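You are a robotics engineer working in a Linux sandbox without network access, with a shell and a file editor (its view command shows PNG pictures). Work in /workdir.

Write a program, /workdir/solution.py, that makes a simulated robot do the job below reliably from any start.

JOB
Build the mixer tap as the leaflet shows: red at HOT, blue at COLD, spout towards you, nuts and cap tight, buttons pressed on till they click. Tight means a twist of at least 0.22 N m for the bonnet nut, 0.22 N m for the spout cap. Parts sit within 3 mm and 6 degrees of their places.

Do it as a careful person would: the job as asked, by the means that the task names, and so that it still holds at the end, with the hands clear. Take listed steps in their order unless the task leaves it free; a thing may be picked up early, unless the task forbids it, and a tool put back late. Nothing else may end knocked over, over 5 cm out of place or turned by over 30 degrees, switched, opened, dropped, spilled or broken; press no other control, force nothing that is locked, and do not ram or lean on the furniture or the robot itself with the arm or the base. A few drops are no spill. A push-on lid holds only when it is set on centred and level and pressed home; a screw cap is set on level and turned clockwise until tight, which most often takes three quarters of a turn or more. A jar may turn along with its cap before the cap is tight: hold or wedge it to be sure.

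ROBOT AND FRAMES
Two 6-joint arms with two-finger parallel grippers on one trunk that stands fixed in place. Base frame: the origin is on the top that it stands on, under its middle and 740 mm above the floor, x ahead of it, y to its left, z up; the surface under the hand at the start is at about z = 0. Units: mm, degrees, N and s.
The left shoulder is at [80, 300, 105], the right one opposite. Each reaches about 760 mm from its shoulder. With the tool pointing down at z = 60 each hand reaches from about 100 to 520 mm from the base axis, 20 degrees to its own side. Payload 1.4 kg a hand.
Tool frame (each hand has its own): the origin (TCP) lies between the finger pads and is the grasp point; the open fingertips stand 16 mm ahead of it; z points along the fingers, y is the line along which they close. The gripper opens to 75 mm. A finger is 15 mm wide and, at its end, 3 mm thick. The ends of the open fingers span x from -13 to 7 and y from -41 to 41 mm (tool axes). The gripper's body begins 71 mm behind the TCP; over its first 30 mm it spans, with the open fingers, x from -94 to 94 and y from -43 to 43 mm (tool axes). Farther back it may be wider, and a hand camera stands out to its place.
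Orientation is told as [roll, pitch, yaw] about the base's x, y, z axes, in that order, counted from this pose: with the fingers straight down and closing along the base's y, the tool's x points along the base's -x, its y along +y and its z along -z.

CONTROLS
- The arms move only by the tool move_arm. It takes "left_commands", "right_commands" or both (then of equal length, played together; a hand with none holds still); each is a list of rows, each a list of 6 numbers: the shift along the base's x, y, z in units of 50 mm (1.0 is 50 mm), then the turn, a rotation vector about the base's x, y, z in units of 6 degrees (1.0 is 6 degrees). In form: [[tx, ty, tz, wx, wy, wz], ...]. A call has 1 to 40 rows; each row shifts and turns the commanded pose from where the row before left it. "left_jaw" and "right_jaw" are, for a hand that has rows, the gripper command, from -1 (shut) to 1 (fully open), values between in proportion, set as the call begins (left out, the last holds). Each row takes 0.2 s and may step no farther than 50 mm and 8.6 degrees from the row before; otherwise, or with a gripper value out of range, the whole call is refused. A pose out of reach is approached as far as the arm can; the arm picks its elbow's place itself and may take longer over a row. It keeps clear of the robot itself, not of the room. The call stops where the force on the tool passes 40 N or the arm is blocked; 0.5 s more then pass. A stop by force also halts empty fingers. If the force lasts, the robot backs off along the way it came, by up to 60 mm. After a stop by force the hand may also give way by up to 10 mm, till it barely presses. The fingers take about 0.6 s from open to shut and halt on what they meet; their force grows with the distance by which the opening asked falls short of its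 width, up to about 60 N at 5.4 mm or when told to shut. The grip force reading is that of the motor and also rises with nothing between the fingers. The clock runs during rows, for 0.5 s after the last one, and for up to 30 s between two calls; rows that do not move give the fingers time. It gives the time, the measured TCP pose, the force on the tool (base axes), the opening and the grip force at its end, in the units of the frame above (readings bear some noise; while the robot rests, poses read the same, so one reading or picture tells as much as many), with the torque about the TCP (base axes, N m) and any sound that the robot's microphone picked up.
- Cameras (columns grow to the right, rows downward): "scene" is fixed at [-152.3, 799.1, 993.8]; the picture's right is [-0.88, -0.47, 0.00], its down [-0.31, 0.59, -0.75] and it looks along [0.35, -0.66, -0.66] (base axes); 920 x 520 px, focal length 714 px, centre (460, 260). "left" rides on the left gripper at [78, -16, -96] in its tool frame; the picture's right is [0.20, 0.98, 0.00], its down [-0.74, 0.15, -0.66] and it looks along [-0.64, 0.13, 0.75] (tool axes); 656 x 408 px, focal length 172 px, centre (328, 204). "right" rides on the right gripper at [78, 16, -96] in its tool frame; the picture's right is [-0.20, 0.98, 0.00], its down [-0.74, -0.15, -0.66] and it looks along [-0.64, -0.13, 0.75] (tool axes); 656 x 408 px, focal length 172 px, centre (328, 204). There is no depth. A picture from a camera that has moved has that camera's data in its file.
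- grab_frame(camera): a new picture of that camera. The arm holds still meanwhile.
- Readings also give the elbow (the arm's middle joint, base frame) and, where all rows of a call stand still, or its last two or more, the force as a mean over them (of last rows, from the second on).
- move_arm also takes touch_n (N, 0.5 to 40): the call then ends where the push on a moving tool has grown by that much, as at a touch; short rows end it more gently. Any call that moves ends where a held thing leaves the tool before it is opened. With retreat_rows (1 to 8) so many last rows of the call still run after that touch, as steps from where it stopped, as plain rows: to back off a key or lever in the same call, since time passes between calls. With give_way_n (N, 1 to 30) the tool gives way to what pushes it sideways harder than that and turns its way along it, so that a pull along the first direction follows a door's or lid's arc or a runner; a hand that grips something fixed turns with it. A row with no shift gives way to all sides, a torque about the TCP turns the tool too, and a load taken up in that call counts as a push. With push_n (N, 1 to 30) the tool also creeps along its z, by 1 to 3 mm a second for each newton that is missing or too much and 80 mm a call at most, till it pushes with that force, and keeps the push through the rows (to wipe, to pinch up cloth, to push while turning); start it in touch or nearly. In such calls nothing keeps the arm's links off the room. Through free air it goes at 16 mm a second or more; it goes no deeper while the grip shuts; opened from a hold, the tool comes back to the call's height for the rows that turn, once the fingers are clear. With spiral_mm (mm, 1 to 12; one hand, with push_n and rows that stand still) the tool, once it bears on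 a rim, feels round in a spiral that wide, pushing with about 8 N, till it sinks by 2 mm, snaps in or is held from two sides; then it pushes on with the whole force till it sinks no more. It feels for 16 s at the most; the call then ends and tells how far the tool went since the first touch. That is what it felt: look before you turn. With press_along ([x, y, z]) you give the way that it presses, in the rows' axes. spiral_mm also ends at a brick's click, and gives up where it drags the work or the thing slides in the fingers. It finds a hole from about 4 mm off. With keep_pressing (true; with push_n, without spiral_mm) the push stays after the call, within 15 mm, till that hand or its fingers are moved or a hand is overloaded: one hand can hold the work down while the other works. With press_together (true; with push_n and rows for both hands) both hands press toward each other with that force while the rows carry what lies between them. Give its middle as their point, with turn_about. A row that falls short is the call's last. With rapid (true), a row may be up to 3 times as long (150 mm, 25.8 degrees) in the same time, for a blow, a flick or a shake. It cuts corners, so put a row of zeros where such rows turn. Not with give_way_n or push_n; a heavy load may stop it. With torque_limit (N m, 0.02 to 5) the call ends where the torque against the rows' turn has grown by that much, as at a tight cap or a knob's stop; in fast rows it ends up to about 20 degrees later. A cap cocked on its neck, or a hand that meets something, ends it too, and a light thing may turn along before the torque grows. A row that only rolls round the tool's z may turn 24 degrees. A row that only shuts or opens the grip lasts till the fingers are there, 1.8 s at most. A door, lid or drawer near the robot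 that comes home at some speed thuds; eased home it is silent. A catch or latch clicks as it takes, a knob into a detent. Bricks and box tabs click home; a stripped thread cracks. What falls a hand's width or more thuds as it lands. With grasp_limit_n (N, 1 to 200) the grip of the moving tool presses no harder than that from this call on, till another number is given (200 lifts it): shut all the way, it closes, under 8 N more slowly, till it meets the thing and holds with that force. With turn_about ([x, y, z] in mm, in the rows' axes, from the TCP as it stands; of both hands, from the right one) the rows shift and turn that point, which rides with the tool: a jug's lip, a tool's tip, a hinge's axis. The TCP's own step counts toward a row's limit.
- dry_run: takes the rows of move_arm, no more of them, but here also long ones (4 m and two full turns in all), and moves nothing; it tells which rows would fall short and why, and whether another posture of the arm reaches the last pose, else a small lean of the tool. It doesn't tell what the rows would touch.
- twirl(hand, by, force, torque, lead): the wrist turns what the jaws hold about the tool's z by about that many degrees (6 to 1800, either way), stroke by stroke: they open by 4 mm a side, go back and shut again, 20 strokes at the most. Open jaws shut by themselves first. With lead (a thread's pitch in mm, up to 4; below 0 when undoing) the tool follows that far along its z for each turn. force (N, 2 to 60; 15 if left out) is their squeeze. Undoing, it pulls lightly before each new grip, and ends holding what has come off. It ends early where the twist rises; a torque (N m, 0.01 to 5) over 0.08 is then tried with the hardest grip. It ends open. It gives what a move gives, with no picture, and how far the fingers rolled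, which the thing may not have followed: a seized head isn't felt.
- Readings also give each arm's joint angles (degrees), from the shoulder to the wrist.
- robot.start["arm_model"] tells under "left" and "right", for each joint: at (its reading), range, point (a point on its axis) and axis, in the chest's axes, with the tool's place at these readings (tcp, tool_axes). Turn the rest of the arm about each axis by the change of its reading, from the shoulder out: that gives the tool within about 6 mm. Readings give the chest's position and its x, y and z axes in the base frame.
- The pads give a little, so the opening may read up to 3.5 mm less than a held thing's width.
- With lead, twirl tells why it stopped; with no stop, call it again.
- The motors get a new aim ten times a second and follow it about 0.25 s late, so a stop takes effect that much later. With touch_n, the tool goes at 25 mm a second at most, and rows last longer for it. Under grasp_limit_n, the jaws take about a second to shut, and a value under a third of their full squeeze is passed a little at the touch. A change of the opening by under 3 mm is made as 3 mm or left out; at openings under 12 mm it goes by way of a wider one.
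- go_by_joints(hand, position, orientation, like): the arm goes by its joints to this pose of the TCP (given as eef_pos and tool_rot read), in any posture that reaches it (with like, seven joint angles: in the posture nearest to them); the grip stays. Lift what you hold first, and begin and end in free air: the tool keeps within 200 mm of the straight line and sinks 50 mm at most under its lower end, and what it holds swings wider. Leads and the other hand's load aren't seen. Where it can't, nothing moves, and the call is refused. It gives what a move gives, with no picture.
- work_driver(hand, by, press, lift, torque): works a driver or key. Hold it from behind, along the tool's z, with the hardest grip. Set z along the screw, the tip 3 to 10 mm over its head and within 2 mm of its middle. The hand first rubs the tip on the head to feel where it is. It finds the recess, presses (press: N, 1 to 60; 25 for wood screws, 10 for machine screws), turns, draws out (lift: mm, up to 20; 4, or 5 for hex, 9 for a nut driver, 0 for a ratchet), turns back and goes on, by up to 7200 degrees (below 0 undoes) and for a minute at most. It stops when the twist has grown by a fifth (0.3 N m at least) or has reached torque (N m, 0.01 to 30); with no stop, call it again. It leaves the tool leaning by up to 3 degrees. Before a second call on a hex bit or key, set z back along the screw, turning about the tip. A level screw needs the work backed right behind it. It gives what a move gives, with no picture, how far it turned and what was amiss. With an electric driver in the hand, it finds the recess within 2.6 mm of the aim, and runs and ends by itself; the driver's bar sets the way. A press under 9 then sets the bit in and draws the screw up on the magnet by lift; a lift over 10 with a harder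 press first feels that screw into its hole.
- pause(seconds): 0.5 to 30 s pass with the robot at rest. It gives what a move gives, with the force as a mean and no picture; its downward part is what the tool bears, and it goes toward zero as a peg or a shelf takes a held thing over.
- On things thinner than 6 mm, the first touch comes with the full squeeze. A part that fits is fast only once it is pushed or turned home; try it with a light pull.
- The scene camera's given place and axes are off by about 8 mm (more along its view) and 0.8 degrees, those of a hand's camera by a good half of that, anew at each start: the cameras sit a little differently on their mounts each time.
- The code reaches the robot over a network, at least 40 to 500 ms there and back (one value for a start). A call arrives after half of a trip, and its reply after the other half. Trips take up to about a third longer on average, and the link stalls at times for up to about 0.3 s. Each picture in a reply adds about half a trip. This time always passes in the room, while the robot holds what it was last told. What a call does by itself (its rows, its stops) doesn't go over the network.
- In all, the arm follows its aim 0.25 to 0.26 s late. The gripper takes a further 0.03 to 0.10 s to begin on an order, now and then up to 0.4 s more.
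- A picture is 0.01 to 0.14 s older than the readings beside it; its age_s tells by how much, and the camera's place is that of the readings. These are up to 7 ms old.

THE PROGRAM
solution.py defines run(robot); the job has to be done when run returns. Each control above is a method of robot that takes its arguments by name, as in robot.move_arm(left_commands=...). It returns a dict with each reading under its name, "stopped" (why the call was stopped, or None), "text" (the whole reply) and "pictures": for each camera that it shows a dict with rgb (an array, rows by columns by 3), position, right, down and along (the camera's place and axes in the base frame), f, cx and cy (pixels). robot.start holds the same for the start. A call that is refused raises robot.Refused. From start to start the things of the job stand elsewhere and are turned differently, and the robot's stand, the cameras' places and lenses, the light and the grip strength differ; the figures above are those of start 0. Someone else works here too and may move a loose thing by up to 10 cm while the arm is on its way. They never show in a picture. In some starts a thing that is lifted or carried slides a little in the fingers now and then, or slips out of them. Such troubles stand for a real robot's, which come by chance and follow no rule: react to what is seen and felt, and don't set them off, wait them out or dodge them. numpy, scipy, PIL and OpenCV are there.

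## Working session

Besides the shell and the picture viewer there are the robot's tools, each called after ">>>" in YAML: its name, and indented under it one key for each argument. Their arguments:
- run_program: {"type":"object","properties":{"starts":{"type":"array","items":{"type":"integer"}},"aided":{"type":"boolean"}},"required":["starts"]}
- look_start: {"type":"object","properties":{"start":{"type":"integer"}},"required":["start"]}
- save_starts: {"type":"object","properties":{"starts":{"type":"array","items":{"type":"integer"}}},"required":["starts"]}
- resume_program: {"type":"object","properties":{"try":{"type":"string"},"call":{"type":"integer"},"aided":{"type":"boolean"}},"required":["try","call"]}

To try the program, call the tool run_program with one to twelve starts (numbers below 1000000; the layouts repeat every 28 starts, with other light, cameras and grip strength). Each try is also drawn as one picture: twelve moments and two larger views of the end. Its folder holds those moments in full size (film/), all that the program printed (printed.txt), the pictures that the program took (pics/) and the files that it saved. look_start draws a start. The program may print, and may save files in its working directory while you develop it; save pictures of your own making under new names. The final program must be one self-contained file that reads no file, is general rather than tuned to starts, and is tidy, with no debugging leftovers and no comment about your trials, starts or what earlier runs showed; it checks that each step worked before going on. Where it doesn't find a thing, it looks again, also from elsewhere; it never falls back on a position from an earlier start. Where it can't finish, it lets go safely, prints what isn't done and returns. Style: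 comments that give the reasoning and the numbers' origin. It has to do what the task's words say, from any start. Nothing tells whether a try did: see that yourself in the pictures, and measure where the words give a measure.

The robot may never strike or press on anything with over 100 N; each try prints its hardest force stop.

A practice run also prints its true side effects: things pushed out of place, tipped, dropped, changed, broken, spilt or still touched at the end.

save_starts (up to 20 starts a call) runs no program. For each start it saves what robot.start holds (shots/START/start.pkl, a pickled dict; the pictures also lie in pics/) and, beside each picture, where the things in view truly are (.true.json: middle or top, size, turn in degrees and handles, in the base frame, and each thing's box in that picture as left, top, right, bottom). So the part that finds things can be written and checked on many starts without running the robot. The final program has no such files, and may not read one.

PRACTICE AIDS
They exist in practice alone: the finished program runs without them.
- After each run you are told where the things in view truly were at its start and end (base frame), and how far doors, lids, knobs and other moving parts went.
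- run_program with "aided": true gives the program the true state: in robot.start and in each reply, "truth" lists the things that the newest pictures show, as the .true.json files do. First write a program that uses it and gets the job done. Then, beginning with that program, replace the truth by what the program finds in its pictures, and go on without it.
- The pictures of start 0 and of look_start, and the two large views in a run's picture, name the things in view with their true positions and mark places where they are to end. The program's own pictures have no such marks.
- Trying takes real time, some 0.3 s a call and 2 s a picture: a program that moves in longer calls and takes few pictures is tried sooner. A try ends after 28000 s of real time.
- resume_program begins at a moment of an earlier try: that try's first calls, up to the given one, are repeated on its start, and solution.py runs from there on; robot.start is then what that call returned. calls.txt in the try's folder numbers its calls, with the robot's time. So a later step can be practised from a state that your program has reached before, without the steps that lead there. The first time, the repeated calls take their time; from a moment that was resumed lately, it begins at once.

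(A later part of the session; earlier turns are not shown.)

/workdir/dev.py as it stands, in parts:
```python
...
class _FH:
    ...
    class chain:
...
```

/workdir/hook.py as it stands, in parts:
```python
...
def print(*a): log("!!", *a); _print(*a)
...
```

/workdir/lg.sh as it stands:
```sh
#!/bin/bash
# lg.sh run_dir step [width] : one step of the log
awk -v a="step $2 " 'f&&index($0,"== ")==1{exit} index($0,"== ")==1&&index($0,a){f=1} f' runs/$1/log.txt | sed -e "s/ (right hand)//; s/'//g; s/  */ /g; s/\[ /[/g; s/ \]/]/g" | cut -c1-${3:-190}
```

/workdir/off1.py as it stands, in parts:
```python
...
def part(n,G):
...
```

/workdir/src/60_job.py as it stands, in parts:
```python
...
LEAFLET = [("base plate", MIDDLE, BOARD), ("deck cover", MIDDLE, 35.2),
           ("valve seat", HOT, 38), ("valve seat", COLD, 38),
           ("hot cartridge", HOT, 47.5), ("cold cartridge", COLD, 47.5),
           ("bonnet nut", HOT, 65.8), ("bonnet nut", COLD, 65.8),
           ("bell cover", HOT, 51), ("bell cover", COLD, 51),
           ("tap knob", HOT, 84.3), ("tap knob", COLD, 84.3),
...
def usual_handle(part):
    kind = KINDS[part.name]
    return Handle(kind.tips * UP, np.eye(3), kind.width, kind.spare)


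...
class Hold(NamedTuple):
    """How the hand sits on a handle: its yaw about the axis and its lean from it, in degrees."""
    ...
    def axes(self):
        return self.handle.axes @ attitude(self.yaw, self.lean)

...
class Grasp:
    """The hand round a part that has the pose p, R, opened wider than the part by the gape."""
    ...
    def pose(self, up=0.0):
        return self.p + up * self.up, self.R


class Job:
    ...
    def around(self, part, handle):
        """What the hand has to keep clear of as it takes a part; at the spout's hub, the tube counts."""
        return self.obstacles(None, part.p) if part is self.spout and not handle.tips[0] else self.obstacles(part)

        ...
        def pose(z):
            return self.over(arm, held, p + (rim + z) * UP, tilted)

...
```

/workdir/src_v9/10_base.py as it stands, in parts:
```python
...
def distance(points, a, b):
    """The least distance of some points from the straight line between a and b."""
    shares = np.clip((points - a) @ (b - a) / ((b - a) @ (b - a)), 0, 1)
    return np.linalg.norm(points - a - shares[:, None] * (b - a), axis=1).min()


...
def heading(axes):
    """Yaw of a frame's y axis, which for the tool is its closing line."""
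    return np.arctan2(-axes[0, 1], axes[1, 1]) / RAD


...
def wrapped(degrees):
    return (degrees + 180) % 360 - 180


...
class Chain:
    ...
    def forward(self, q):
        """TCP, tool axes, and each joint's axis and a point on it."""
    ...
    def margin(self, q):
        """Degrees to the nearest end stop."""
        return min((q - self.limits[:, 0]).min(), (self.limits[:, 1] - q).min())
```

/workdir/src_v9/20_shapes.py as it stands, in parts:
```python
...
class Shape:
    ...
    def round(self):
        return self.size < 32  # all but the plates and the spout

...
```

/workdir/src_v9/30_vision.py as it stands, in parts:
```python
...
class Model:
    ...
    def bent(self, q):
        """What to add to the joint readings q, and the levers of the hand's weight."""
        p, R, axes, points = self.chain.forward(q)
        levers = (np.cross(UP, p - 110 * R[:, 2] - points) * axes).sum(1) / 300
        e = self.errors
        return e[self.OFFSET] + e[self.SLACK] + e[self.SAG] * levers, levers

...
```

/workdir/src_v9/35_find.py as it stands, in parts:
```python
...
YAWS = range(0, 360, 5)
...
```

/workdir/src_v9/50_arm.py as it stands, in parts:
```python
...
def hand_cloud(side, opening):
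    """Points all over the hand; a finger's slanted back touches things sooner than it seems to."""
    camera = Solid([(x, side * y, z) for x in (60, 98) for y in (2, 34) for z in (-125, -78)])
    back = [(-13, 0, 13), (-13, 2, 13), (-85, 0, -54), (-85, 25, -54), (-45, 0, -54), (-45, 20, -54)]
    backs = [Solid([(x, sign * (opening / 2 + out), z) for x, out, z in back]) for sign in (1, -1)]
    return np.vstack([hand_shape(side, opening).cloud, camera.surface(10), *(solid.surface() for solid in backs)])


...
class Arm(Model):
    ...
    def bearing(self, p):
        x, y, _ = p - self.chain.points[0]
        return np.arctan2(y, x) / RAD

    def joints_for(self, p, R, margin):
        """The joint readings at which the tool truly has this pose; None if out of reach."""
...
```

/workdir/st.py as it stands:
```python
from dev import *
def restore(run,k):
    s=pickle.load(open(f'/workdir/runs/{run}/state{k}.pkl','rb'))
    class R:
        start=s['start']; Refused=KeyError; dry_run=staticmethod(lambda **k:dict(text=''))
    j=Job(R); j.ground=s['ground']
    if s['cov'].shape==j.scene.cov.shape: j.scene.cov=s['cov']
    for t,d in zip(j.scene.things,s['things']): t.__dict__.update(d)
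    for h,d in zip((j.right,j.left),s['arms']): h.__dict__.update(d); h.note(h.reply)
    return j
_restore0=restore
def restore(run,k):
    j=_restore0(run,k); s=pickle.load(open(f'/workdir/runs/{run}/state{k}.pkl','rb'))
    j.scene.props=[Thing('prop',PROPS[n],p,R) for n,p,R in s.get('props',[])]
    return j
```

>>> run_program:
  starts: [197,199,202,203,205,207,210,211,214,222,223]

```text
start 197: the program ran to its end; ended at 1730 s after 915 calls; force stops 0; side effects: none; picture: runs/030_start197/film.png
truly, at the start (base frame, mm): base plate middle [318.0, 114.0, 17.0], turned 0.0 degrees; deck cover middle [315.0, 19.0, 8.0], turned 8.0 degrees; valve seat middle [172.0, -108.0, 5.0], turned -110.0 degrees; hot cartridge middle [211.0, 229.0, 39.0], turned -99.0 degrees; bell cover middle [426.0, -231.0, 17.0], turned -81.0 degrees; tap knob middle [393.0, 181.0, 12.0], turned -92.0 degrees; bearing ring middle [157.0, -196.0, 4.0], turned -58.0 degrees; cold cartridge middle [309.0, 214.0, 39.0], turned -99.0 degrees; bell cover middle [420.0, -318.0, 17.0], turned -82.0 degrees; tap knob middle [525.0, 136.0, 12.0], turned -109.0 degrees; bearing ring middle [179.0, -360.0, 4.0], turned -92.0 degrees; diverter middle [260.0, 222.0, 21.0], turned -99.0 degrees; spout middle [423.0, -414.0, 40.0], turned -80.0 degrees; bonnet nut middle [447.0, -79.0, 7.0], turned -121.0 degrees; hot button middle [238.0, -170.0, 6.0], turned -89.0 degrees; bonnet nut middle [414.0, -154.0, 7.0], turned -65.0 degrees
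truly, at the end (base frame, mm): base plate middle [323.0, -189.0, 33.0], turned 90.0 degrees; deck cover middle [323.0, -191.0, 43.0], turned 90.0 degrees; bell cover middle [322.0, -90.0, 68.0], turned -51.0 degrees; tap knob middle [323.0, -90.0, 96.0], turned 146.0 degrees; bearing ring middle [322.0, -190.0, 55.0], turned -59.0 degrees; bell cover middle [322.0, -290.0, 68.0], turned -93.0 degrees; tap knob middle [322.0, -290.0, 96.0], turned 140.0 degrees; bearing ring middle [324.0, -190.0, 95.0], turned -20.0 degrees; diverter middle [323.0, -190.0, 95.0], turned 158.0 degrees; spout middle [251.0, -189.0, 91.0], turned -91.0 degrees; hot button middle [323.0, -90.0, 114.0], turned -145.0 degrees; cold button middle [323.0, -290.0, 114.0], turned 176.0 degrees; spout cap middle [323.0, -190.0, 110.0], turned -121.0 degrees; buffer middle [278.0, 310.0, 21.0], turned 0.0 degrees; fridge door middle [328.0, 560.0, 46.0], turned -90.0 degrees; drilled block middle [264.0, 222.0, 8.0], turned -98.0 degrees
Trouble: the tap knob is not where it was.
Trouble: the tap knob is not where it should be.
The tap is built.

start 199: the program ran to its end; ended at 1840 s after 935 calls; force stops 0; side effects: none; picture: runs/030_start199/film.png
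truly, at the start (base frame, mm): base plate middle [339.0, 107.0, 17.0], turned 0.0 degrees; deck cover middle [282.0, 23.0, 8.0], turned 5.0 degrees; valve seat middle [175.0, -45.0, 5.0], turned -88.0 degrees; hot cartridge middle [213.0, 229.0, 39.0], turned -96.0 degrees; bell cover middle [423.0, -228.0, 17.0], turned -88.0 degrees; tap knob middle [378.0, 180.0, 12.0], turned -93.0 degrees; bearing ring middle [158.0, -227.0, 4.0], turned -98.0 degrees; valve seat middle [247.0, -109.0, 5.0], turned -89.0 degrees; cold cartridge middle [312.0, 219.0, 39.0], turned -96.0 degrees; bell cover middle [417.0, -300.0, 17.0], turned -84.0 degrees; tap knob middle [595.0, 165.0, 12.0], turned -65.0 degrees; bearing ring middle [224.0, -315.0, 4.0], turned -117.0 degrees; diverter middle [262.0, 224.0, 21.0], turned -96.0 degrees; spout middle [387.0, -383.0, 40.0], turned -92.0 degrees; bonnet nut middle [453.0, -65.0, 7.0], turned -113.0 degrees; hot button middle [208.0, -130.0, 6.0], turned -65.0 degrees
truly, at the end (base frame, mm): base plate middle [323.0, -189.0, 33.0], turned 90.0 degrees; deck cover middle [323.0, -191.0, 43.0], turned 90.0 degrees; bell cover middle [322.0, -90.0, 67.0], turned -23.0 degrees; tap knob middle [323.0, -90.0, 96.0], turned 162.0 degrees; bearing ring middle [323.0, -190.0, 55.0], turned -58.0 degrees; bell cover middle [322.0, -290.0, 67.0], turned -113.0 degrees; tap knob middle [323.0, -290.0, 96.0], turned -169.0 degrees; bearing ring middle [324.0, -190.0, 95.0], turned -26.0 degrees; diverter middle [323.0, -190.0, 95.0], turned 164.0 degrees; spout middle [251.0, -188.0, 91.0], turned -92.0 degrees; hot button middle [323.0, -90.0, 114.0], turned -94.0 degrees; cold button middle [323.0, -290.0, 114.0], turned 169.0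 degrees; spout cap middle [323.0, -190.0, 110.0], turned -120.0 degrees; buffer middle [278.0, 310.0, 21.0], turned 0.0 degrees; wooden stand middle [390.0, -384.0, 17.0], turned -92.0 degrees; fridge door middle [328.0, 560.0, 46.0], turned -90.0 degrees
Trouble: the spout cap is not where it was.
Trouble: the right hand cannot reach [ 326. -188.  108.].
The tap is built.

start 202: the program ran to its end; ended at 2103 s after 965 calls; force stops 0; side effects: none; picture: runs/030_start202/film.png
truly, at the start (base frame, mm): base plate middle [360.0, 115.0, 17.0], turned 1.0 degrees; deck cover middle [276.0, 27.0, 8.0], turned 1.0 degrees; valve seat middle [179.0, -47.0, 5.0], turned -126.0 degrees; hot cartridge middle [129.0, 222.0, 39.0], turned -109.0 degrees; bell cover middle [417.0, -222.0, 17.0], turned -80.0 degrees; tap knob middle [376.0, 222.0, 12.0], turned -69.0 degrees; bearing ring middle [160.0, -226.0, 4.0], turned -116.0 degrees; valve seat middle [196.0, -119.0, 5.0], turned -105.0 degrees; cold cartridge middle [224.0, 189.0, 39.0], turned -109.0 degrees; bell cover middle [435.0, -309.0, 17.0], turned -94.0 degrees; tap knob middle [598.0, 112.0, 12.0], turned -101.0 degrees; bearing ring middle [228.0, -347.0, 4.0], turned -89.0 degrees; diverter middle [176.0, 205.0, 21.0], turned -109.0 degrees; spout middle [389.0, -413.0, 40.0], turned -78.0 degrees; bonnet nut middle [438.0, -81.0, 7.0], turned -91.0 degrees; hot button middle [233.0, -110.0, 6.0], turned -96.0 degrees
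truly, at the end (base frame, mm): base plate middle [323.0, -189.0, 33.0], turned 90.0 degrees; deck cover middle [323.0, -191.0, 43.0], turned 90.0 degrees; bell cover middle [323.0, -91.0, 68.0], turned -65.0 degrees; tap knob middle [323.0, -290.0, 96.0], turned -138.0 degrees; bearing ring middle [323.0, -190.0, 55.0], turned -97.0 degrees; bell cover middle [322.0, -290.0, 68.0], turned -94.0 degrees; tap knob middle [323.0, -90.0, 96.0], turned -123.0 degrees; bearing ring middle [323.0, -190.0, 96.0], turned -14.0 degrees; diverter middle [323.0, -190.0, 95.0], turned 151.0 degrees; spout middle [250.0, -190.0, 88.0], turned -90.0 degrees; hot button middle [323.0, -90.0, 114.0], turned -141.0 degrees; cold button middle [323.0, -290.0, 114.0], turned -141.0 degrees; spout cap middle [150.0, -319.0, 11.0], turned -91.0 degrees; buffer middle [278.0, 310.0, 21.0], turned 0.0 degrees; wooden stand middle [390.0, -414.0, 17.0], turned -78.0 degrees; fridge door middle [328.0, 560.0, 46.0], turned -90.0 degrees
Trouble: neither hand could take the spout cap as it lay.
Trouble: neither hand could take the spout cap as it lay.
Trouble: neither hand could take the spout cap as it lay.
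Trouble: neither hand could take the spout cap as it lay.
Trouble: neither hand could take the spout cap as it lay.
Trouble: neither hand could take the spout cap as it lay.
Trouble: neither hand could take the spout cap as it lay.
Trouble: neither hand could take the spout cap as it lay.
Trouble: neither hand could take the spout cap as it lay.
Trouble: neither hand could take the spout cap as it lay.
Giving up: the spout cap could not be mounted.
Not done: spout cap.

start 203: the program ran to its end; ended at 1693 s after 935 calls; force stops 0; side effects: none; picture: runs/030_start203/film.png
truly, at the start (base frame, mm): base plate middle [343.0, 113.0, 17.0], turned 0.0 degrees; deck cover middle [349.0, 25.0, 8.0], turned 2.0 degrees; valve seat middle [171.0, -114.0, 5.0], turned -74.0 degrees; hot cartridge middle [213.0, 233.0, 39.0], turned -119.0 degrees; bell cover middle [456.0, -241.0, 17.0], turned -87.0 degrees; tap knob middle [401.0, 204.0, 12.0], turned -107.0 degrees; bearing ring middle [201.0, -262.0, 4.0], turned -90.0 degrees; valve seat middle [230.0, -82.0, 5.0], turned -101.0 degrees; cold cartridge middle [300.0, 185.0, 39.0], turned -119.0 degrees; bell cover middle [417.0, -328.0, 17.0], turned -94.0 degrees; tap knob middle [484.0, 189.0, 12.0], turned -87.0 degrees; bearing ring middle [240.0, -376.0, 4.0], turned -76.0 degrees; diverter middle [257.0, 209.0, 21.0], turned -119.0 degrees; spout middle [381.0, -422.0, 40.0], turned -101.0 degrees; bonnet nut middle [430.0, -67.0, 7.0], turned -85.0 degrees; hot button middle [190.0, -167.0, 6.0], turned -91.0 degrees
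truly, at the end (base frame, mm): base plate middle [323.0, -190.0, 33.0], turned 90.0 degrees; deck cover middle [322.0, -190.0, 43.0], turned 90.0 degrees; bell cover middle [322.0, -90.0, 68.0], turned -112.0 degrees; tap knob middle [323.0, -90.0, 96.0], turned 139.0 degrees; bearing ring middle [323.0, -190.0, 55.0], turned -126.0 degrees; bell cover middle [322.0, -291.0, 67.0], turned -104.0 degrees; tap knob middle [322.0, -290.0, 96.0], turned 108.0 degrees; bearing ring middle [324.0, -190.0, 95.0], turned -38.0 degrees; diverter middle [323.0, -190.0, 95.0], turned 145.0 degrees; spout middle [251.0, -190.0, 91.0], turned -90.0 degrees; hot button middle [323.0, -90.0, 114.0], turned -96.0 degrees; cold button middle [322.0, -290.0, 114.0], turned -178.0 degrees; spout cap middle [323.0, -190.0, 110.0], turned -77.0 degrees; buffer middle [278.0, 310.0, 21.0], turned 0.0 degrees; wooden stand middle [384.0, -422.0, 17.0], turned -100.0 degrees; fridge door middle [328.0, 560.0, 46.0], turned -90.0 degrees
The tap is built.

start 205: the program ran to its end; ended at 1675 s after 886 calls; force stops 0; side effects: none; picture: runs/030_start205/film.png
truly, at the start (base frame, mm): base plate middle [307.0, 112.0, 17.0], turned 6.0 degrees; deck cover middle [361.0, 12.0, 8.0], turned 1.0 degrees; valve seat middle [132.0, -101.0, 5.0], turned -56.0 degrees; hot cartridge middle [195.0, 208.0, 39.0], turned -85.0 degrees; bell cover middle [413.0, -236.0, 17.0], turned -96.0 degrees; tap knob middle [369.0, 221.0, 12.0], turned -88.0 degrees; bearing ring middle [165.0, -214.0, 4.0], turned -104.0 degrees; valve seat middle [230.0, -73.0, 5.0], turned -55.0 degrees; cold cartridge middle [295.0, 218.0, 39.0], turned -85.0 degrees; bell cover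 middle [461.0, -316.0, 17.0], turned -80.0 degrees; tap knob middle [509.0, 162.0, 12.0], turned -70.0 degrees; bearing ring middle [222.0, -350.0, 4.0], turned -83.0 degrees; diverter middle [245.0, 213.0, 21.0], turned -85.0 degrees; spout middle [435.0, -410.0, 40.0], turned -101.0 degrees; bonnet nut middle [410.0, -60.0, 7.0], turned -95.0 degrees; hot button middle [208.0, -149.0, 6.0], turned -79.0 degrees
truly, at the end (base frame, mm): base plate middle [323.0, -190.0, 33.0], turned 90.0 degrees; deck cover middle [323.0, -191.0, 43.0], turned 90.0 degrees; bell cover middle [322.0, -90.0, 68.0], turned -71.0 degrees; tap knob middle [323.0, -290.0, 96.0], turned 123.0 degrees; bearing ring middle [322.0, -190.0, 55.0], turned -94.0 degrees; bell cover middle [322.0, -290.0, 68.0], turned -155.0 degrees; tap knob middle [323.0, -90.0, 96.0], turned -160.0 degrees; bearing ring middle [324.0, -190.0, 95.0], turned -27.0 degrees; diverter middle [323.0, -190.0, 95.0], turned 175.0 degrees; spout middle [251.0, -188.0, 91.0], turned -92.0 degrees; hot button middle [323.0, -90.0, 114.0], turned -109.0 degrees; cold button middle [323.0, -290.0, 114.0], turned 175.0 degrees; spout cap middle [323.0, -190.0, 110.0], turned -14.0 degrees; fridge door middle [328.0, 560.0, 46.0], turned -90.0 degrees; oil tin middle [398.0, 308.0, 11.0], turned -90.0 degrees; wooden stand middle [435.0, -410.0, 17.0], turned -101.0 degrees
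Trouble: the tap knob is not where it was.
The tap is built.

start 207: the program ran to its end; ended at 1726 s after 938 calls; force stops 0; side effects: none; picture: runs/030_start207/film.png
truly, at the start (base frame, mm): base plate middle [343.0, 113.0, 17.0], turned 0.0 degrees; deck cover middle [296.0, 31.0, 8.0], turned -1.0 degrees; valve seat middle [180.0, -110.0, 5.0], turned -114.0 degrees; hot cartridge middle [155.0, 186.0, 39.0], turned -90.0 degrees; bell cover middle [465.0, -224.0, 17.0], turned -90.0 degrees; tap knob middle [334.0, 227.0, 12.0], turned -94.0 degrees; bearing ring middle [176.0, -228.0, 4.0], turned -108.0 degrees; valve seat middle [222.0, -58.0, 5.0], turned -65.0 degrees; cold cartridge middle [255.0, 186.0, 39.0], turned -90.0 degrees; bell cover middle [415.0, -325.0, 17.0], turned -85.0 degrees; tap knob middle [590.0, 175.0, 12.0], turned -71.0 degrees; bearing ring middle [232.0, -390.0, 4.0], turned -118.0 degrees; diverter middle [205.0, 186.0, 21.0], turned -90.0 degrees; spout middle [389.0, -435.0, 40.0], turned -91.0 degrees; bonnet nut middle [469.0, -58.0, 7.0], turned -80.0 degrees; hot button middle [241.0, -108.0, 6.0], turned -101.0 degrees
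truly, at the end (base frame, mm): base plate middle [323.0, -189.0, 33.0], turned 90.0 degrees; deck cover middle [323.0, -191.0, 43.0], turned 90.0 degrees; bell cover middle [323.0, -91.0, 68.0], turned -55.0 degrees; tap knob middle [323.0, -90.0, 96.0], turned -169.0 degrees; bearing ring middle [323.0, -190.0, 55.0], turned -93.0 degrees; bell cover middle [323.0, -290.0, 68.0], turned -100.0 degrees; tap knob middle [323.0, -290.0, 96.0], turned 180.0 degrees; bearing ring middle [324.0, -190.0, 95.0], turned -80.0 degrees; diverter middle [323.0, -190.0, 95.0], turned 176.0 degrees; spout middle [251.0, -189.0, 91.0], turned -92.0 degrees; hot button middle [323.0, -90.0, 114.0], turned -146.0 degrees; cold button middle [323.0, -290.0, 114.0], turned -156.0 degrees; spout cap middle [323.0, -190.0, 110.0], turned -77.0 degrees; wooden stand middle [392.0, -435.0, 17.0], turned -91.0 degrees; oil tin middle [398.0, 308.0, 11.0], turned -90.0 degrees; wooden rest middle [343.0, 113.0, 7.0], turned -90.0 degrees
Trouble: the diverter slipped out of the fingers.
The tap is built.

start 210: the program ran to its end; ended at 2023 s after 855 calls; force stops 0; side effects: none; picture: runs/030_start210/film.png
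truly, at the start (base frame, mm): base plate middle [335.0, 116.0, 17.0], turned 0.0 degrees; deck cover middle [326.0, 15.0, 8.0], turned 3.0 degrees; valve seat middle [180.0, -74.0, 5.0], turned -113.0 degrees; hot cartridge middle [235.0, 206.0, 39.0], turned -100.0 degrees; bell cover middle [424.0, -235.0, 17.0], turned -79.0 degrees; tap knob middle [404.0, 229.0, 12.0], turned -80.0 degrees; bearing ring middle [166.0, -215.0, 4.0], turned -85.0 degrees; valve seat middle [219.0, -116.0, 5.0], turned -119.0 degrees; cold cartridge middle [333.0, 188.0, 39.0], turned -100.0 degrees; bell cover middle [418.0, -336.0, 17.0], turned -98.0 degrees; tap knob middle [527.0, 120.0, 12.0], turned -111.0 degrees; bearing ring middle [156.0, -300.0, 4.0], turned -69.0 degrees; diverter middle [284.0, 197.0, 21.0], turned -100.0 degrees; spout middle [383.0, -414.0, 40.0], turned -91.0 degrees; bonnet nut middle [422.0, -73.0, 7.0], turned -98.0 degrees; hot button middle [235.0, -69.0, 6.0], turned -111.0 degrees
truly, at the end (base frame, mm): base plate middle [323.0, -189.0, 33.0], turned 90.0 degrees; deck cover middle [323.0, -191.0, 43.0], turned 90.0 degrees; bell cover middle [322.0, -91.0, 68.0], turned -120.0 degrees; tap knob middle [322.0, -290.0, 96.0], turned 179.0 degrees; bearing ring middle [323.0, -190.0, 55.0], turned -72.0 degrees; bell cover middle [322.0, -290.0, 68.0], turned -105.0 degrees; tap knob middle [323.0, -90.0, 96.0], turned 158.0 degrees; bearing ring middle [324.0, -191.0, 95.0], turned -90.0 degrees; diverter middle [323.0, -190.0, 95.0], turned 159.0 degrees; spout middle [251.0, -189.0, 91.0], turned -91.0 degrees; hot button middle [323.0, -90.0, 114.0], turned -156.0 degrees; cold button middle [323.0, -290.0, 114.0], turned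 -139.0 degrees; spout cap middle [323.0, -190.0, 110.0], turned -75.0 degrees; buffer middle [278.0, 310.0, 21.0], turned 0.0 degrees; wooden stand middle [386.0, -415.0, 17.0], turned -91.0 degrees; fridge door middle [328.0, 560.0, 46.0], turned -90.0 degrees
Trouble: the deck cover is not where it was.
Trouble: the spout cap is not where it was.
The tap is built.

start 211: the program ran to its end; ended at 1599 s after 841 calls; force stops 0; side effects: none; picture: runs/030_start211/film.png
truly, at the start (base frame, mm): base plate middle [318.0, 124.0, 17.0], turned 2.0 degrees; deck cover middle [333.0, 17.0, 8.0], turned 7.0 degrees; valve seat middle [177.0, -120.0, 5.0], turned -62.0 degrees; hot cartridge middle [162.0, 239.0, 39.0], turned -97.0 degrees; bell cover middle [415.0, -240.0, 17.0], turned -96.0 degrees; tap knob middle [346.0, 213.0, 12.0], turned -60.0 degrees; bearing ring middle [175.0, -208.0, 4.0], turned -75.0 degrees; valve seat middle [218.0, -79.0, 5.0], turned -95.0 degrees; cold cartridge middle [262.0, 226.0, 39.0], turned -97.0 degrees; bell cover middle [455.0, -315.0, 17.0], turned -91.0 degrees; tap knob middle [529.0, 151.0, 12.0], turned -94.0 degrees; bearing ring middle [209.0, -297.0, 4.0], turned -58.0 degrees; diverter middle [212.0, 233.0, 21.0], turned -97.0 degrees; spout middle [449.0, -407.0, 40.0], turned -76.0 degrees; bonnet nut middle [413.0, -72.0, 7.0], turned -104.0 degrees; hot button middle [234.0, -154.0, 6.0], turned -78.0 degrees
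truly, at the end (base frame, mm): base plate middle [323.0, -189.0, 33.0], turned 90.0 degrees; deck cover middle [323.0, -190.0, 43.0], turned 90.0 degrees; bell cover middle [322.0, -90.0, 68.0], turned -31.0 degrees; tap knob middle [323.0, -290.0, 96.0], turned 156.0 degrees; bearing ring middle [322.0, -190.0, 55.0], turned -66.0 degrees; bell cover middle [322.0, -290.0, 68.0], turned -179.0 degrees; tap knob middle [323.0, -90.0, 96.0], turned -150.0 degrees; bearing ring middle [324.0, -191.0, 95.0], turned -2.0 degrees; diverter middle [323.0, -190.0, 95.0], turned 149.0 degrees; spout middle [251.0, -188.0, 91.0], turned -92.0 degrees; hot button middle [323.0, -90.0, 114.0], turned -128.0 degrees; cold button middle [323.0, -290.0, 114.0], turned -171.0 degrees; spout cap middle [323.0, -190.0, 110.0], turned -130.0 degrees; buffer middle [278.0, 310.0, 21.0], turned 0.0 degrees; drilled block middle [215.0, 233.0, 8.0], turned -97.0 degrees; fridge door middle [328.0, 560.0, 46.0], turned -90.0 degrees
The tap is built.

start 214: the program ran to its end; ended at 1721 s after 888 calls; force stops 0; side effects: none; picture: runs/030_start214/film.png
truly, at the start (base frame, mm): base plate middle [343.0, 113.0, 17.0], turned 0.0 degrees; deck cover middle [324.0, 23.0, 8.0], turned 7.0 degrees; valve seat middle [194.0, -50.0, 5.0], turned -66.0 degrees; bell cover middle [435.0, -229.0, 17.0], turned -89.0 degrees; tap knob middle [377.0, 209.0, 12.0], turned -78.0 degrees; bearing ring middle [158.0, -176.0, 4.0], turned -77.0 degrees; valve seat middle [237.0, -89.0, 5.0], turned -91.0 degrees; cold cartridge middle [291.0, 227.0, 39.0], turned -69.0 degrees; bell cover middle [434.0, -313.0, 17.0], turned -114.0 degrees; tap knob middle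 [504.0, 220.0, 12.0], turned -58.0 degrees; bearing ring middle [162.0, -256.0, 4.0], turned -68.0 degrees; diverter middle [244.0, 208.0, 21.0], turned -69.0 degrees; spout middle [403.0, -429.0, 40.0], turned -95.0 degrees; bonnet nut middle [426.0, -73.0, 7.0], turned -103.0 degrees; hot button middle [234.0, -164.0, 6.0], turned -65.0 degrees; bonnet nut middle [447.0, -157.0, 7.0], turned -109.0 degrees
truly, at the end (base frame, mm): base plate middle [323.0, -190.0, 33.0], turned 90.0 degrees; deck cover middle [323.0, -190.0, 43.0], turned 90.0 degrees; bell cover middle [323.0, -90.0, 68.0], turned -128.0 degrees; tap knob middle [323.0, -90.0, 96.0], turned 161.0 degrees; bearing ring middle [323.0, -190.0, 55.0], turned -88.0 degrees; bell cover middle [323.0, -290.0, 68.0], turned -103.0 degrees; tap knob middle [323.0, -290.0, 96.0], turned -153.0 degrees; bearing ring middle [324.0, -191.0, 95.0], turned -32.0 degrees; diverter middle [323.0, -190.0, 95.0], turned -165.0 degrees; spout middle [251.0, -188.0, 91.0], turned -92.0 degrees; hot button middle [323.0, -90.0, 114.0], turned -116.0 degrees; cold button middle [323.0, -290.0, 114.0], turned -162.0 degrees; spout cap middle [323.0, -190.0, 110.0], turned -18.0 degrees; buffer middle [278.0, 310.0, 21.0], turned 0.0 degrees; fridge door middle [328.0, 560.0, 46.0], turned -90.0 degrees; wooden stand middle [406.0, -430.0, 17.0], turned -95.0 degrees
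Trouble: the base plate slipped out of the fingers.
Trouble: the spout slipped out of the fingers.
The tap is built.

start 222: the program ran to its end; ended at 1809 s after 852 calls; force stops 0; side effects: none; picture: runs/030_start222/film.png
truly, at the start (base frame, mm): base plate middle [343.0, 113.0, 17.0], turned 0.0 degrees; deck cover middle [332.0, 25.0, 8.0], turned 1.0 degrees; valve seat middle [162.0, -48.0, 5.0], turned -78.0 degrees; hot cartridge middle [213.0, 182.0, 39.0], turned -83.0 degrees; bell cover middle [443.0, -228.0, 17.0], turned -86.0 degrees; tap knob middle [389.0, 214.0, 12.0], turned -119.0 degrees; bearing ring middle [152.0, -185.0, 4.0], turned -61.0 degrees; valve seat middle [200.0, -120.0, 5.0], turned -63.0 degrees; cold cartridge middle [312.0, 194.0, 39.0], turned -83.0 degrees; bell cover middle [440.0, -327.0, 17.0], turned -84.0 degrees; tap knob middle [602.0, 132.0, 12.0], turned -91.0 degrees; diverter middle [262.0, 188.0, 21.0], turned -83.0 degrees; spout middle [376.0, -433.0, 40.0], turned -90.0 degrees; bonnet nut middle [445.0, -50.0, 7.0], turned -82.0 degrees; hot button middle [227.0, -162.0, 6.0], turned -92.0 degrees; bonnet nut middle [423.0, -126.0, 7.0], turned -67.0 degrees
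truly, at the end (base frame, mm): base plate middle [323.0, -189.0, 33.0], turned 90.0 degrees; deck cover middle [323.0, -191.0, 43.0], turned 90.0 degrees; bell cover middle [323.0, -91.0, 68.0], turned -111.0 degrees; tap knob middle [323.0, -90.0, 96.0], turned 130.0 degrees; bearing ring middle [323.0, -190.0, 55.0], turned -67.0 degrees; bell cover middle [322.0, -289.0, 68.0], turned -89.0 degrees; tap knob middle [322.0, -290.0, 96.0], turned -151.0 degrees; bearing ring middle [324.0, -190.0, 95.0], turned -61.0 degrees; diverter middle [323.0, -190.0, 95.0], turned 174.0 degrees; spout middle [251.0, -190.0, 91.0], turned -91.0 degrees; hot button middle [323.0, -90.0, 114.0], turned 158.0 degrees; cold button middle [323.0, -290.0, 114.0], turned -166.0 degrees; spout cap middle [323.0, -190.0, 110.0], turned -25.0 degrees; buffer middle [278.0, 310.0, 21.0], turned 0.0 degrees; wooden stand middle [379.0, -434.0, 17.0], turned -91.0 degrees; fridge door middle [328.0, 560.0, 46.0], turned -90.0 degrees
Trouble: the hot button is not where it was.
The tap is built.

start 223: the program ran to its end; ended at 1699 s after 939 calls; force stops 0; side effects: none; picture: runs/030_start223/film.png
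truly, at the start (base frame, mm): base plate middle [324.0, 125.0, 17.0], turned 3.0 degrees; deck cover middle [292.0, 21.0, 8.0], turned 7.0 degrees; valve seat middle [153.0, -168.0, 5.0], turned -107.0 degrees; hot cartridge middle [191.0, 223.0, 39.0], turned -84.0 degrees; bell cover middle [425.0, -224.0, 17.0], turned -85.0 degrees; tap knob middle [403.0, 204.0, 12.0], turned -107.0 degrees; bearing ring middle [173.0, -261.0, 4.0], turned -75.0 degrees; valve seat middle [244.0, -101.0, 5.0], turned -63.0 degrees; cold cartridge middle [291.0, 234.0, 39.0], turned -84.0 degrees; bell cover middle [414.0, -352.0, 17.0], turned -85.0 degrees; tap knob middle [510.0, 233.0, 12.0], turned -93.0 degrees; bearing ring middle [191.0, -328.0, 4.0], turned -109.0 degrees; diverter middle [241.0, 229.0, 21.0], turned -84.0 degrees; spout middle [435.0, -426.0, 40.0], turned -93.0 degrees; bonnet nut middle [421.0, -80.0, 7.0], turned -88.0 degrees; hot button middle [215.0, -162.0, 6.0], turned -84.0 degrees
truly, at the end (base frame, mm): base plate middle [323.0, -190.0, 33.0], turned 90.0 degrees; deck cover middle [323.0, -191.0, 43.0], turned 90.0 degrees; bell cover middle [323.0, -91.0, 68.0], turned -62.0 degrees; tap knob middle [323.0, -90.0, 96.0], turned 135.0 degrees; bearing ring middle [323.0, -190.0, 55.0], turned -26.0 degrees; bell cover middle [322.0, -290.0, 68.0], turned -111.0 degrees; tap knob middle [323.0, -290.0, 96.0], turned 168.0 degrees; bearing ring middle [324.0, -190.0, 95.0], turned -58.0 degrees; diverter middle [323.0, -190.0, 95.0], turned 175.0 degrees; spout middle [251.0, -188.0, 91.0], turned -92.0 degrees; hot button middle [323.0, -90.0, 114.0], turned -124.0 degrees; cold button middle [324.0, -290.0, 114.0], turned -152.0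 degrees; spout cap middle [323.0, -190.0, 110.0], turned -108.0 degrees; buffer middle [278.0, 310.0, 21.0], turned 0.0 degrees; drilled block middle [243.0, 229.0, 8.0], turned -83.0 degrees; fridge door middle [328.0, 560.0, 46.0], turned -90.0 degrees
Trouble: the bearing ring slipped out of the fingers.
The tap is built.
```

```bash
cd /workdir; ./lg.sh 030_start202 18 230 | grep -v "settle\|genexpr\|travel/travel" | awk '!/DRY/ || n++<6' | head -30; grep -c DRY runs/030_start202/log.txt; echo; ./lg.sh 030_start199 18 200 | grep -v "genexpr\|DRY" | awk '/cannot reach/{n=NR} {a[NR]=$0} END{for(i=n-14;i<n+10;i++) print a[i]}'
```

```text
== spout cap 0.0 step 18 call 801 real 1705s
 PLAN right spout cap [147.1 -319.9 -0.5] -> [320.6 -192.5 105.9] None 0.8s
 PLAN left spout cap [147.1 -319.9 -0.5] -> [240. 0. -0.] None 2.4s
 PLAN right spout cap [147.1 -319.9 -0.5] -> [240. 0. -0.] None 1.2s
!! Trouble: neither hand could take the spout cap as it lay.
 SEEK 1 spout cap [147.1 -319.9 -0.5] 130 [251, 252, 253]
 FALLEN 3 0.67 [147.1 -319.8 0.] axis [0.0, -0.0, 1.0] hd 0 6s
 SEEK 2 spout cap [147.1 -319.8 0.] 50 [251, 252, 253, 254, 255, 256]
 FALLEN 6 0.73 [146.9 -319.9 0.] axis [0.0, -0.0, 1.0] hd 0 5s
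 PLAN right spout cap [147.1 -319.9 0.] -> [320.6 -192.5 105.9] None 0.8s
 PLAN left spout cap [147.1 -319.9 0.] -> [240. 0. 0.] None 2.4s
 PLAN right spout cap [147.1 -319.9 0.] -> [240. 0. 0.] None 1.2s
!! Trouble: neither hand could take the spout cap as it lay.
 SEEK 3 spout cap [147.1 -319.9 0.] 130 [257, 258, 259]
 FALLEN 3 0.67 [147.1 -319.8 0.] axis [0.0, -0.0, 1.0] hd 0 6s
 SEEK 4 spout cap [147.1 -319.8 0.] 50 [257, 258, 259, 260, 261, 262]
 FALLEN 6 0.74 [147. -319.9 0.] axis [0.0, -0.0, 1.0] hd 0 5s
 PLAN right spout cap [147.2 -319.9 0.] -> [320.6 -192.5 105.9] None 0.9s
 PLAN left spout cap [147.2 -319.9 0.] -> [240. 0. 0.] None 2.7s
 PLAN right spout cap [147.2 -319.9 0.] -> [240. 0. 0.] None 1.3s
!! Trouble: neither hand could take the spout cap as it lay.
 SEEK 5 spout cap [147.2 -319.9 0.] 130 [263, 264, 265]
 FALLEN 3 0.67 [147.2 -319.8 0.] axis [0.0, -0.0, 1.0] hd 0 6s
 SEEK 6 spout cap [147.2 -319.8 0.] 50 [263, 264, 265, 266, 267, 268]
 FALLEN 6 0.71 [147.1 -319.8 0.] axis [0.0, -0.0, 1.0] hd 0 4s
 PLAN right spout cap [147.2 -319.8 0.] -> [320.6 -192.5 105.9] None 0.8s
 PLAN left spout cap [147.2 -319.8 0.] -> [240. 0. 0.] None 2.2s
 PLAN right spout cap [147.2 -319.8 0.] -> [240. 0. 0.] None 1.2s
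!! Trouble: neither hand could take the spout cap as it lay.
 SEEK 7 spout cap [147.2 -319.8 0.] 130 [269, 270, 271]
0
















== spout cap 0.0 step 18 call 823 real 1657s
 PLAN right spout cap [139.1 -391.1 -0.3] -> [322. -188.4 105.9] cost 10 tips [0. 0. 3.] take 10 0 put 25 0.0 tilt 0 1.5s
 1543 #828 r travel/travel 19 {right_jaw: 0.65} tcp [-184.3 -201.9 43.3] F [0.1 -0.4 1.3] w 61.9 g 0.1
 LOOK 246 take/approach spout cap sup 0.82 at [-184.4 -201.5 -0.3] tilt [-0. -0.] hd -0.0 sw -0.11 
 1546 #830 r take/approach 5 tcp [-184.7 -201.5 22.3] F [0.2 0.2 0.5] w 61.9 g 0.0
 LOOK 247 take/approach spout cap sup 0.8 at [-184.4 -201.5 -0.3] tilt [-0. -0.] hd 0.0 sw -0.11 
 1548 #832 r approach/settle 3 tcp [-184.1 -201.8 19.6] F [-0.1 0.3 0.9] w 61.9 g 0.1
 1550 #833 r take/take 5 {grasp_limit_n: 40, right_jaw: -1.0} tcp [-183.2 -201.3 19.] F [-0.1 -0.4 3.8] w 39.6 g 37.2
 1552 #834 r take/take 4 tcp [-183.1 -201.2 33.9] F [-0.3 0.6 -1.1] w 39.6 g 37.6 foot [-184.2 -201.4 14.6]
```

```bash
cd /workdir; export OMP_NUM_THREADS=1; cat > t35.py <<'E'
from st import *
import sys
np.set_printoptions(suppress=True,precision=1,linewidth=220)
j=restore(sys.argv[1],int(sys.argv[2])); part=min((p for p in j.parts if p.name==LEAFLET[int(sys.argv[2])][0] and p.loose),key=j.covered); part.tried=[]; arm=j.right
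print(part.p, arm.errors[:6], arm.errors[arm.SHIFT], arm.chain.points[0])
h=usual_handle(part); ob=j.around(part,h); rows=[]
for lean in range(-55,56,5):
  for yaw in YAWS:
    hold=Hold(h,yaw,lean); tool=hold.axes()
    if abs(wrapped(heading(tool)-arm.bearing(part.p)))>112: continue
    g=Grasp(arm,part,part.p,part.R,hold,ob)
    res=[]
    for p,R in (g.pose(g.hover),g.pose()):
        q=arm.joints_for(p,R,-5)
        if q is None: break
        def b(q):
            at,tl,_,(_,sh,el,*_)=arm.chain.forward(q); pts=hand_cloud(1,g.opening)@tl.T+at
            return distance(pts,sh*(1,1,0),sh)-49,distance(pts,sh,el)-22
        res.append((*b(q),*b(q+arm.bent(q)[0]),arm.chain.margin(q)))
    else:
        m=np.min(res,0); rows.append((min(m[0]-1,m[1]-1,m[2],m[3]),lean,yaw,g.fits,g.room,round(g.lift,1),m))
rows=[r for r in rows if r[6][4]>0]
rows.sort(key=lambda r:-r[0])
for r in [r for r in rows if r[3]][:14]: print(r[1:])
print('not fitting')
for r in [r for r in rows if not r[3]][:5]: print(r[1:])
E
python3 t35.py 030_start202 18; grep -n "cannot reach" -B12 -A8 runs/030_start199/log.txt | sed -e "s/'//g; s/  */ /g" | cut -c1-190
```

```text
[ 147.1 -319.9   -0.5] [-0.5  0.5  0.2  3.1  0.8 -1.1] [ 9.3  3.8 -2.5] [  59.8 -300.    64.1]
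(-40, 325, np.True_, 5, np.float64(4.3), array([ 8.4, 19.4, -0.4, 13.2, 15.3]))
(-35, 325, np.True_, 5, np.float64(0.1), array([ 2.8, 16.5, -0.6, 10.4, 16.9]))
(-40, 320, np.True_, 5, np.float64(4.3), array([ 6.4, 22.3, -2.9, 16.2, 15.5]))
(-35, 320, np.True_, 9, np.float64(0.1), array([ 5.3, 20.1, -3.1, 14.1, 17.1]))
(-30, 320, np.True_, 15, np.float64(0.0), array([-1.3, 17.6, -3.1, 11.6, 18.5]))
(-35, 315, np.True_, 2, np.float64(0.1), array([ 5.3, 23.9, -5.4, 18. , 17.3]))
(-30, 315, np.True_, 9, np.float64(0.0), array([ 2.3, 22. , -5.4, 16.3, 18.7]))
(-25, 315, np.True_, 15, np.float64(0.0), array([-2. , 20.6, -5.4, 15.5, 20. ]))
(-30, 325, np.True_, 5, np.float64(0.0), array([-4.7, 13.4, -3.2,  7.1, 18.4]))
(-10, 310, np.True_, 15, np.float64(0.0), array([-2.1, 24.9, -7.2, 19.9, 22.8]))
(-20, 315, np.True_, 15, np.float64(0.0), array([-4.6, 20.3, -7.4, 16. , 21.1]))
(-15, 310, np.True_, 15, np.float64(0.0), array([-1.3, 25.5, -7.4, 20.6, 22.1]))
(-30, 310, np.True_, 2, np.float64(0.0), array([ 4.4, 26.6, -7.5, 21. , 18.9]))
(-20, 310, np.True_, 15, np.float64(0.0), array([ 0.1, 26.2, -7.5, 21.1, 21.2]))
not fitting
(-50, 345, False, -1, np.float64(51.5), array([16. , 14.3,  8.6, 10.4,  2.5]))
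(-45, 345, False, -1, np.float64(35.6), array([16.8, 12.7,  8.5,  8.7,  4.2]))
(-55, 340, False, -1, np.float64(53.3), array([12.9, 16.5,  8.3, 12.2,  1.1]))
(-50, 340, False, -1, np.float64(42.6), array([13.7, 16.1,  8.1, 11.4,  4.9]))
(-45, 340, False, -1, np.float64(35.6), array([14.5, 14.7,  7.9,  9.7,  8.9]))
808- LOOK 232 insert/align spout sup 0.63 at [ 3.6 0.9 111.2] tilt [-14.6 -5.8] hd 1.2 sw 0.40 inhand [-5.6 -0.2 18.9] 23.0 
809- 1476 #783 r align/settle 3 tcp [ -1.3 -0.7 129.7] F [ 1.5 0.9 -1.5] w 39.4 g 47.2 foot [ 1.8 0.4 110.2]
810- 1477 #784 r align/settle 3 tcp [ -2.3 -0.8 129.9] F [-0.9 -0.4 -3.3] w 39.4 g 47.7 foot [ 0.7 0.3 110.4]
811- LOOK 233 insert/align spout sup 0.61 at [ 1. 0. 110.1] tilt [-14.7 -5.9] hd 1.2 sw 0.36 inhand [-5.6 -0.3 18.9] 23.0 
812- 1479 #786 r align/settle 3 tcp [ -2.3 -1.3 129.7] F [ 1.1 1. -2.3] w 39.4 g 48.1 foot [ 0.8 -0.3 110.3]
813- 1480 #787 r align/settle 3 tcp [ -2.5 -0.8 131.2] F [ 2.3 1.2 -1.3] w 39.4 g 48.3 foot [ 0.5 0.4 111.8]
814- LOOK 234 insert/align spout sup 0.62 at [ 0.5 0.7 111.6] tilt [-14.7 -6.6] hd 1.5 sw 0.33 inhand [-5.6 -0.3 18.9] 23.0 
815- 1483 #789 r insert/touch 14 {touch_n: 10} tcp [ -2.2 -0.7 128.2] F [1.1 0.5 2. ] w 39.4 g 48.2 foot [ 0.5 0.3 108.7] stopped in row 4 (right hand): TOUCH
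816- LOOK 235 insert/arrived spout sup 0.58 at [ 0.3 0.3 108.9] tilt [-14. -6.] hd 1.4 sw 0.33 inhand [-5.6 -0.3 18.8] 23.2 
817- 1493 #791 r insert/push 3 {push_n: 10, press_along: [0, 0, -1], spiral_mm: 3} tcp [ 3.2 0.5 79.4] F [2.1 2.3 4.7] w 39.4 g 48.2 foot [ 3.2 0.5 59.8] the right tool went since the first 
818- LOOK 236 insert/arrived spout sup 0.59 at [ 3.5 0.8 59.7] tilt [-6. -3.1] hd 0.3 sw 0.31 inhand [-5.6 -0.3 18.8] 23.3 
819- 1496 #793 r place/let_go 4 {right_jaw: 0.37} tcp [ 3.5 0.8 79.6] F [ 0.6 0.3 -0.2] w 51.4 g 0.0
820:!! Trouble: the right hand cannot reach [ 326. -188. 108.].
821-== bearing ring 0.0 step 17 call 793 real 1604s
822- PLAN right bearing ring [ 223.8 -313.9 0.1] -> [ 322. -188.4 91.7] cost 12 tips [0. 0. 1.5] take 275 0 put 10 0.0 tilt 0 1.0s
823- 1503 #798 r travel/travel 25 {right_jaw: 0.68} tcp [ -99.4 -124.1 30.9] F [ 0. -0.1 1.3] w 63.4 g 0.0
824- LOOK 237 take/approach bearing ring sup 0.9 at [ -99.1 -124.8 0.1] tilt [0. 0.] hd 0.0 sw -0.04 
825- 1505 #800 r take/approach 4 tcp [ -98.8 -124.8 19.6] F [0.1 0.3 0.8] w 63.4 g 0.0
826- LOOK 238 take/approach bearing ring sup 0.82 at [ -99.1 -124.8 0.1] tilt [0. 0.] hd 0.0 sw -0.04 
827- 1507 #802 r approach/settle 3 tcp [ -97.9 -124.9 17.2] F [0.1 0.6 0.3] w 63.4 g 0.1
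828- 1509 #803 r approach/settle 3 tcp [ -99. -125.1 17.3] F [ 1.1 -0.1 0.7] w 63.4 g 0.0
```

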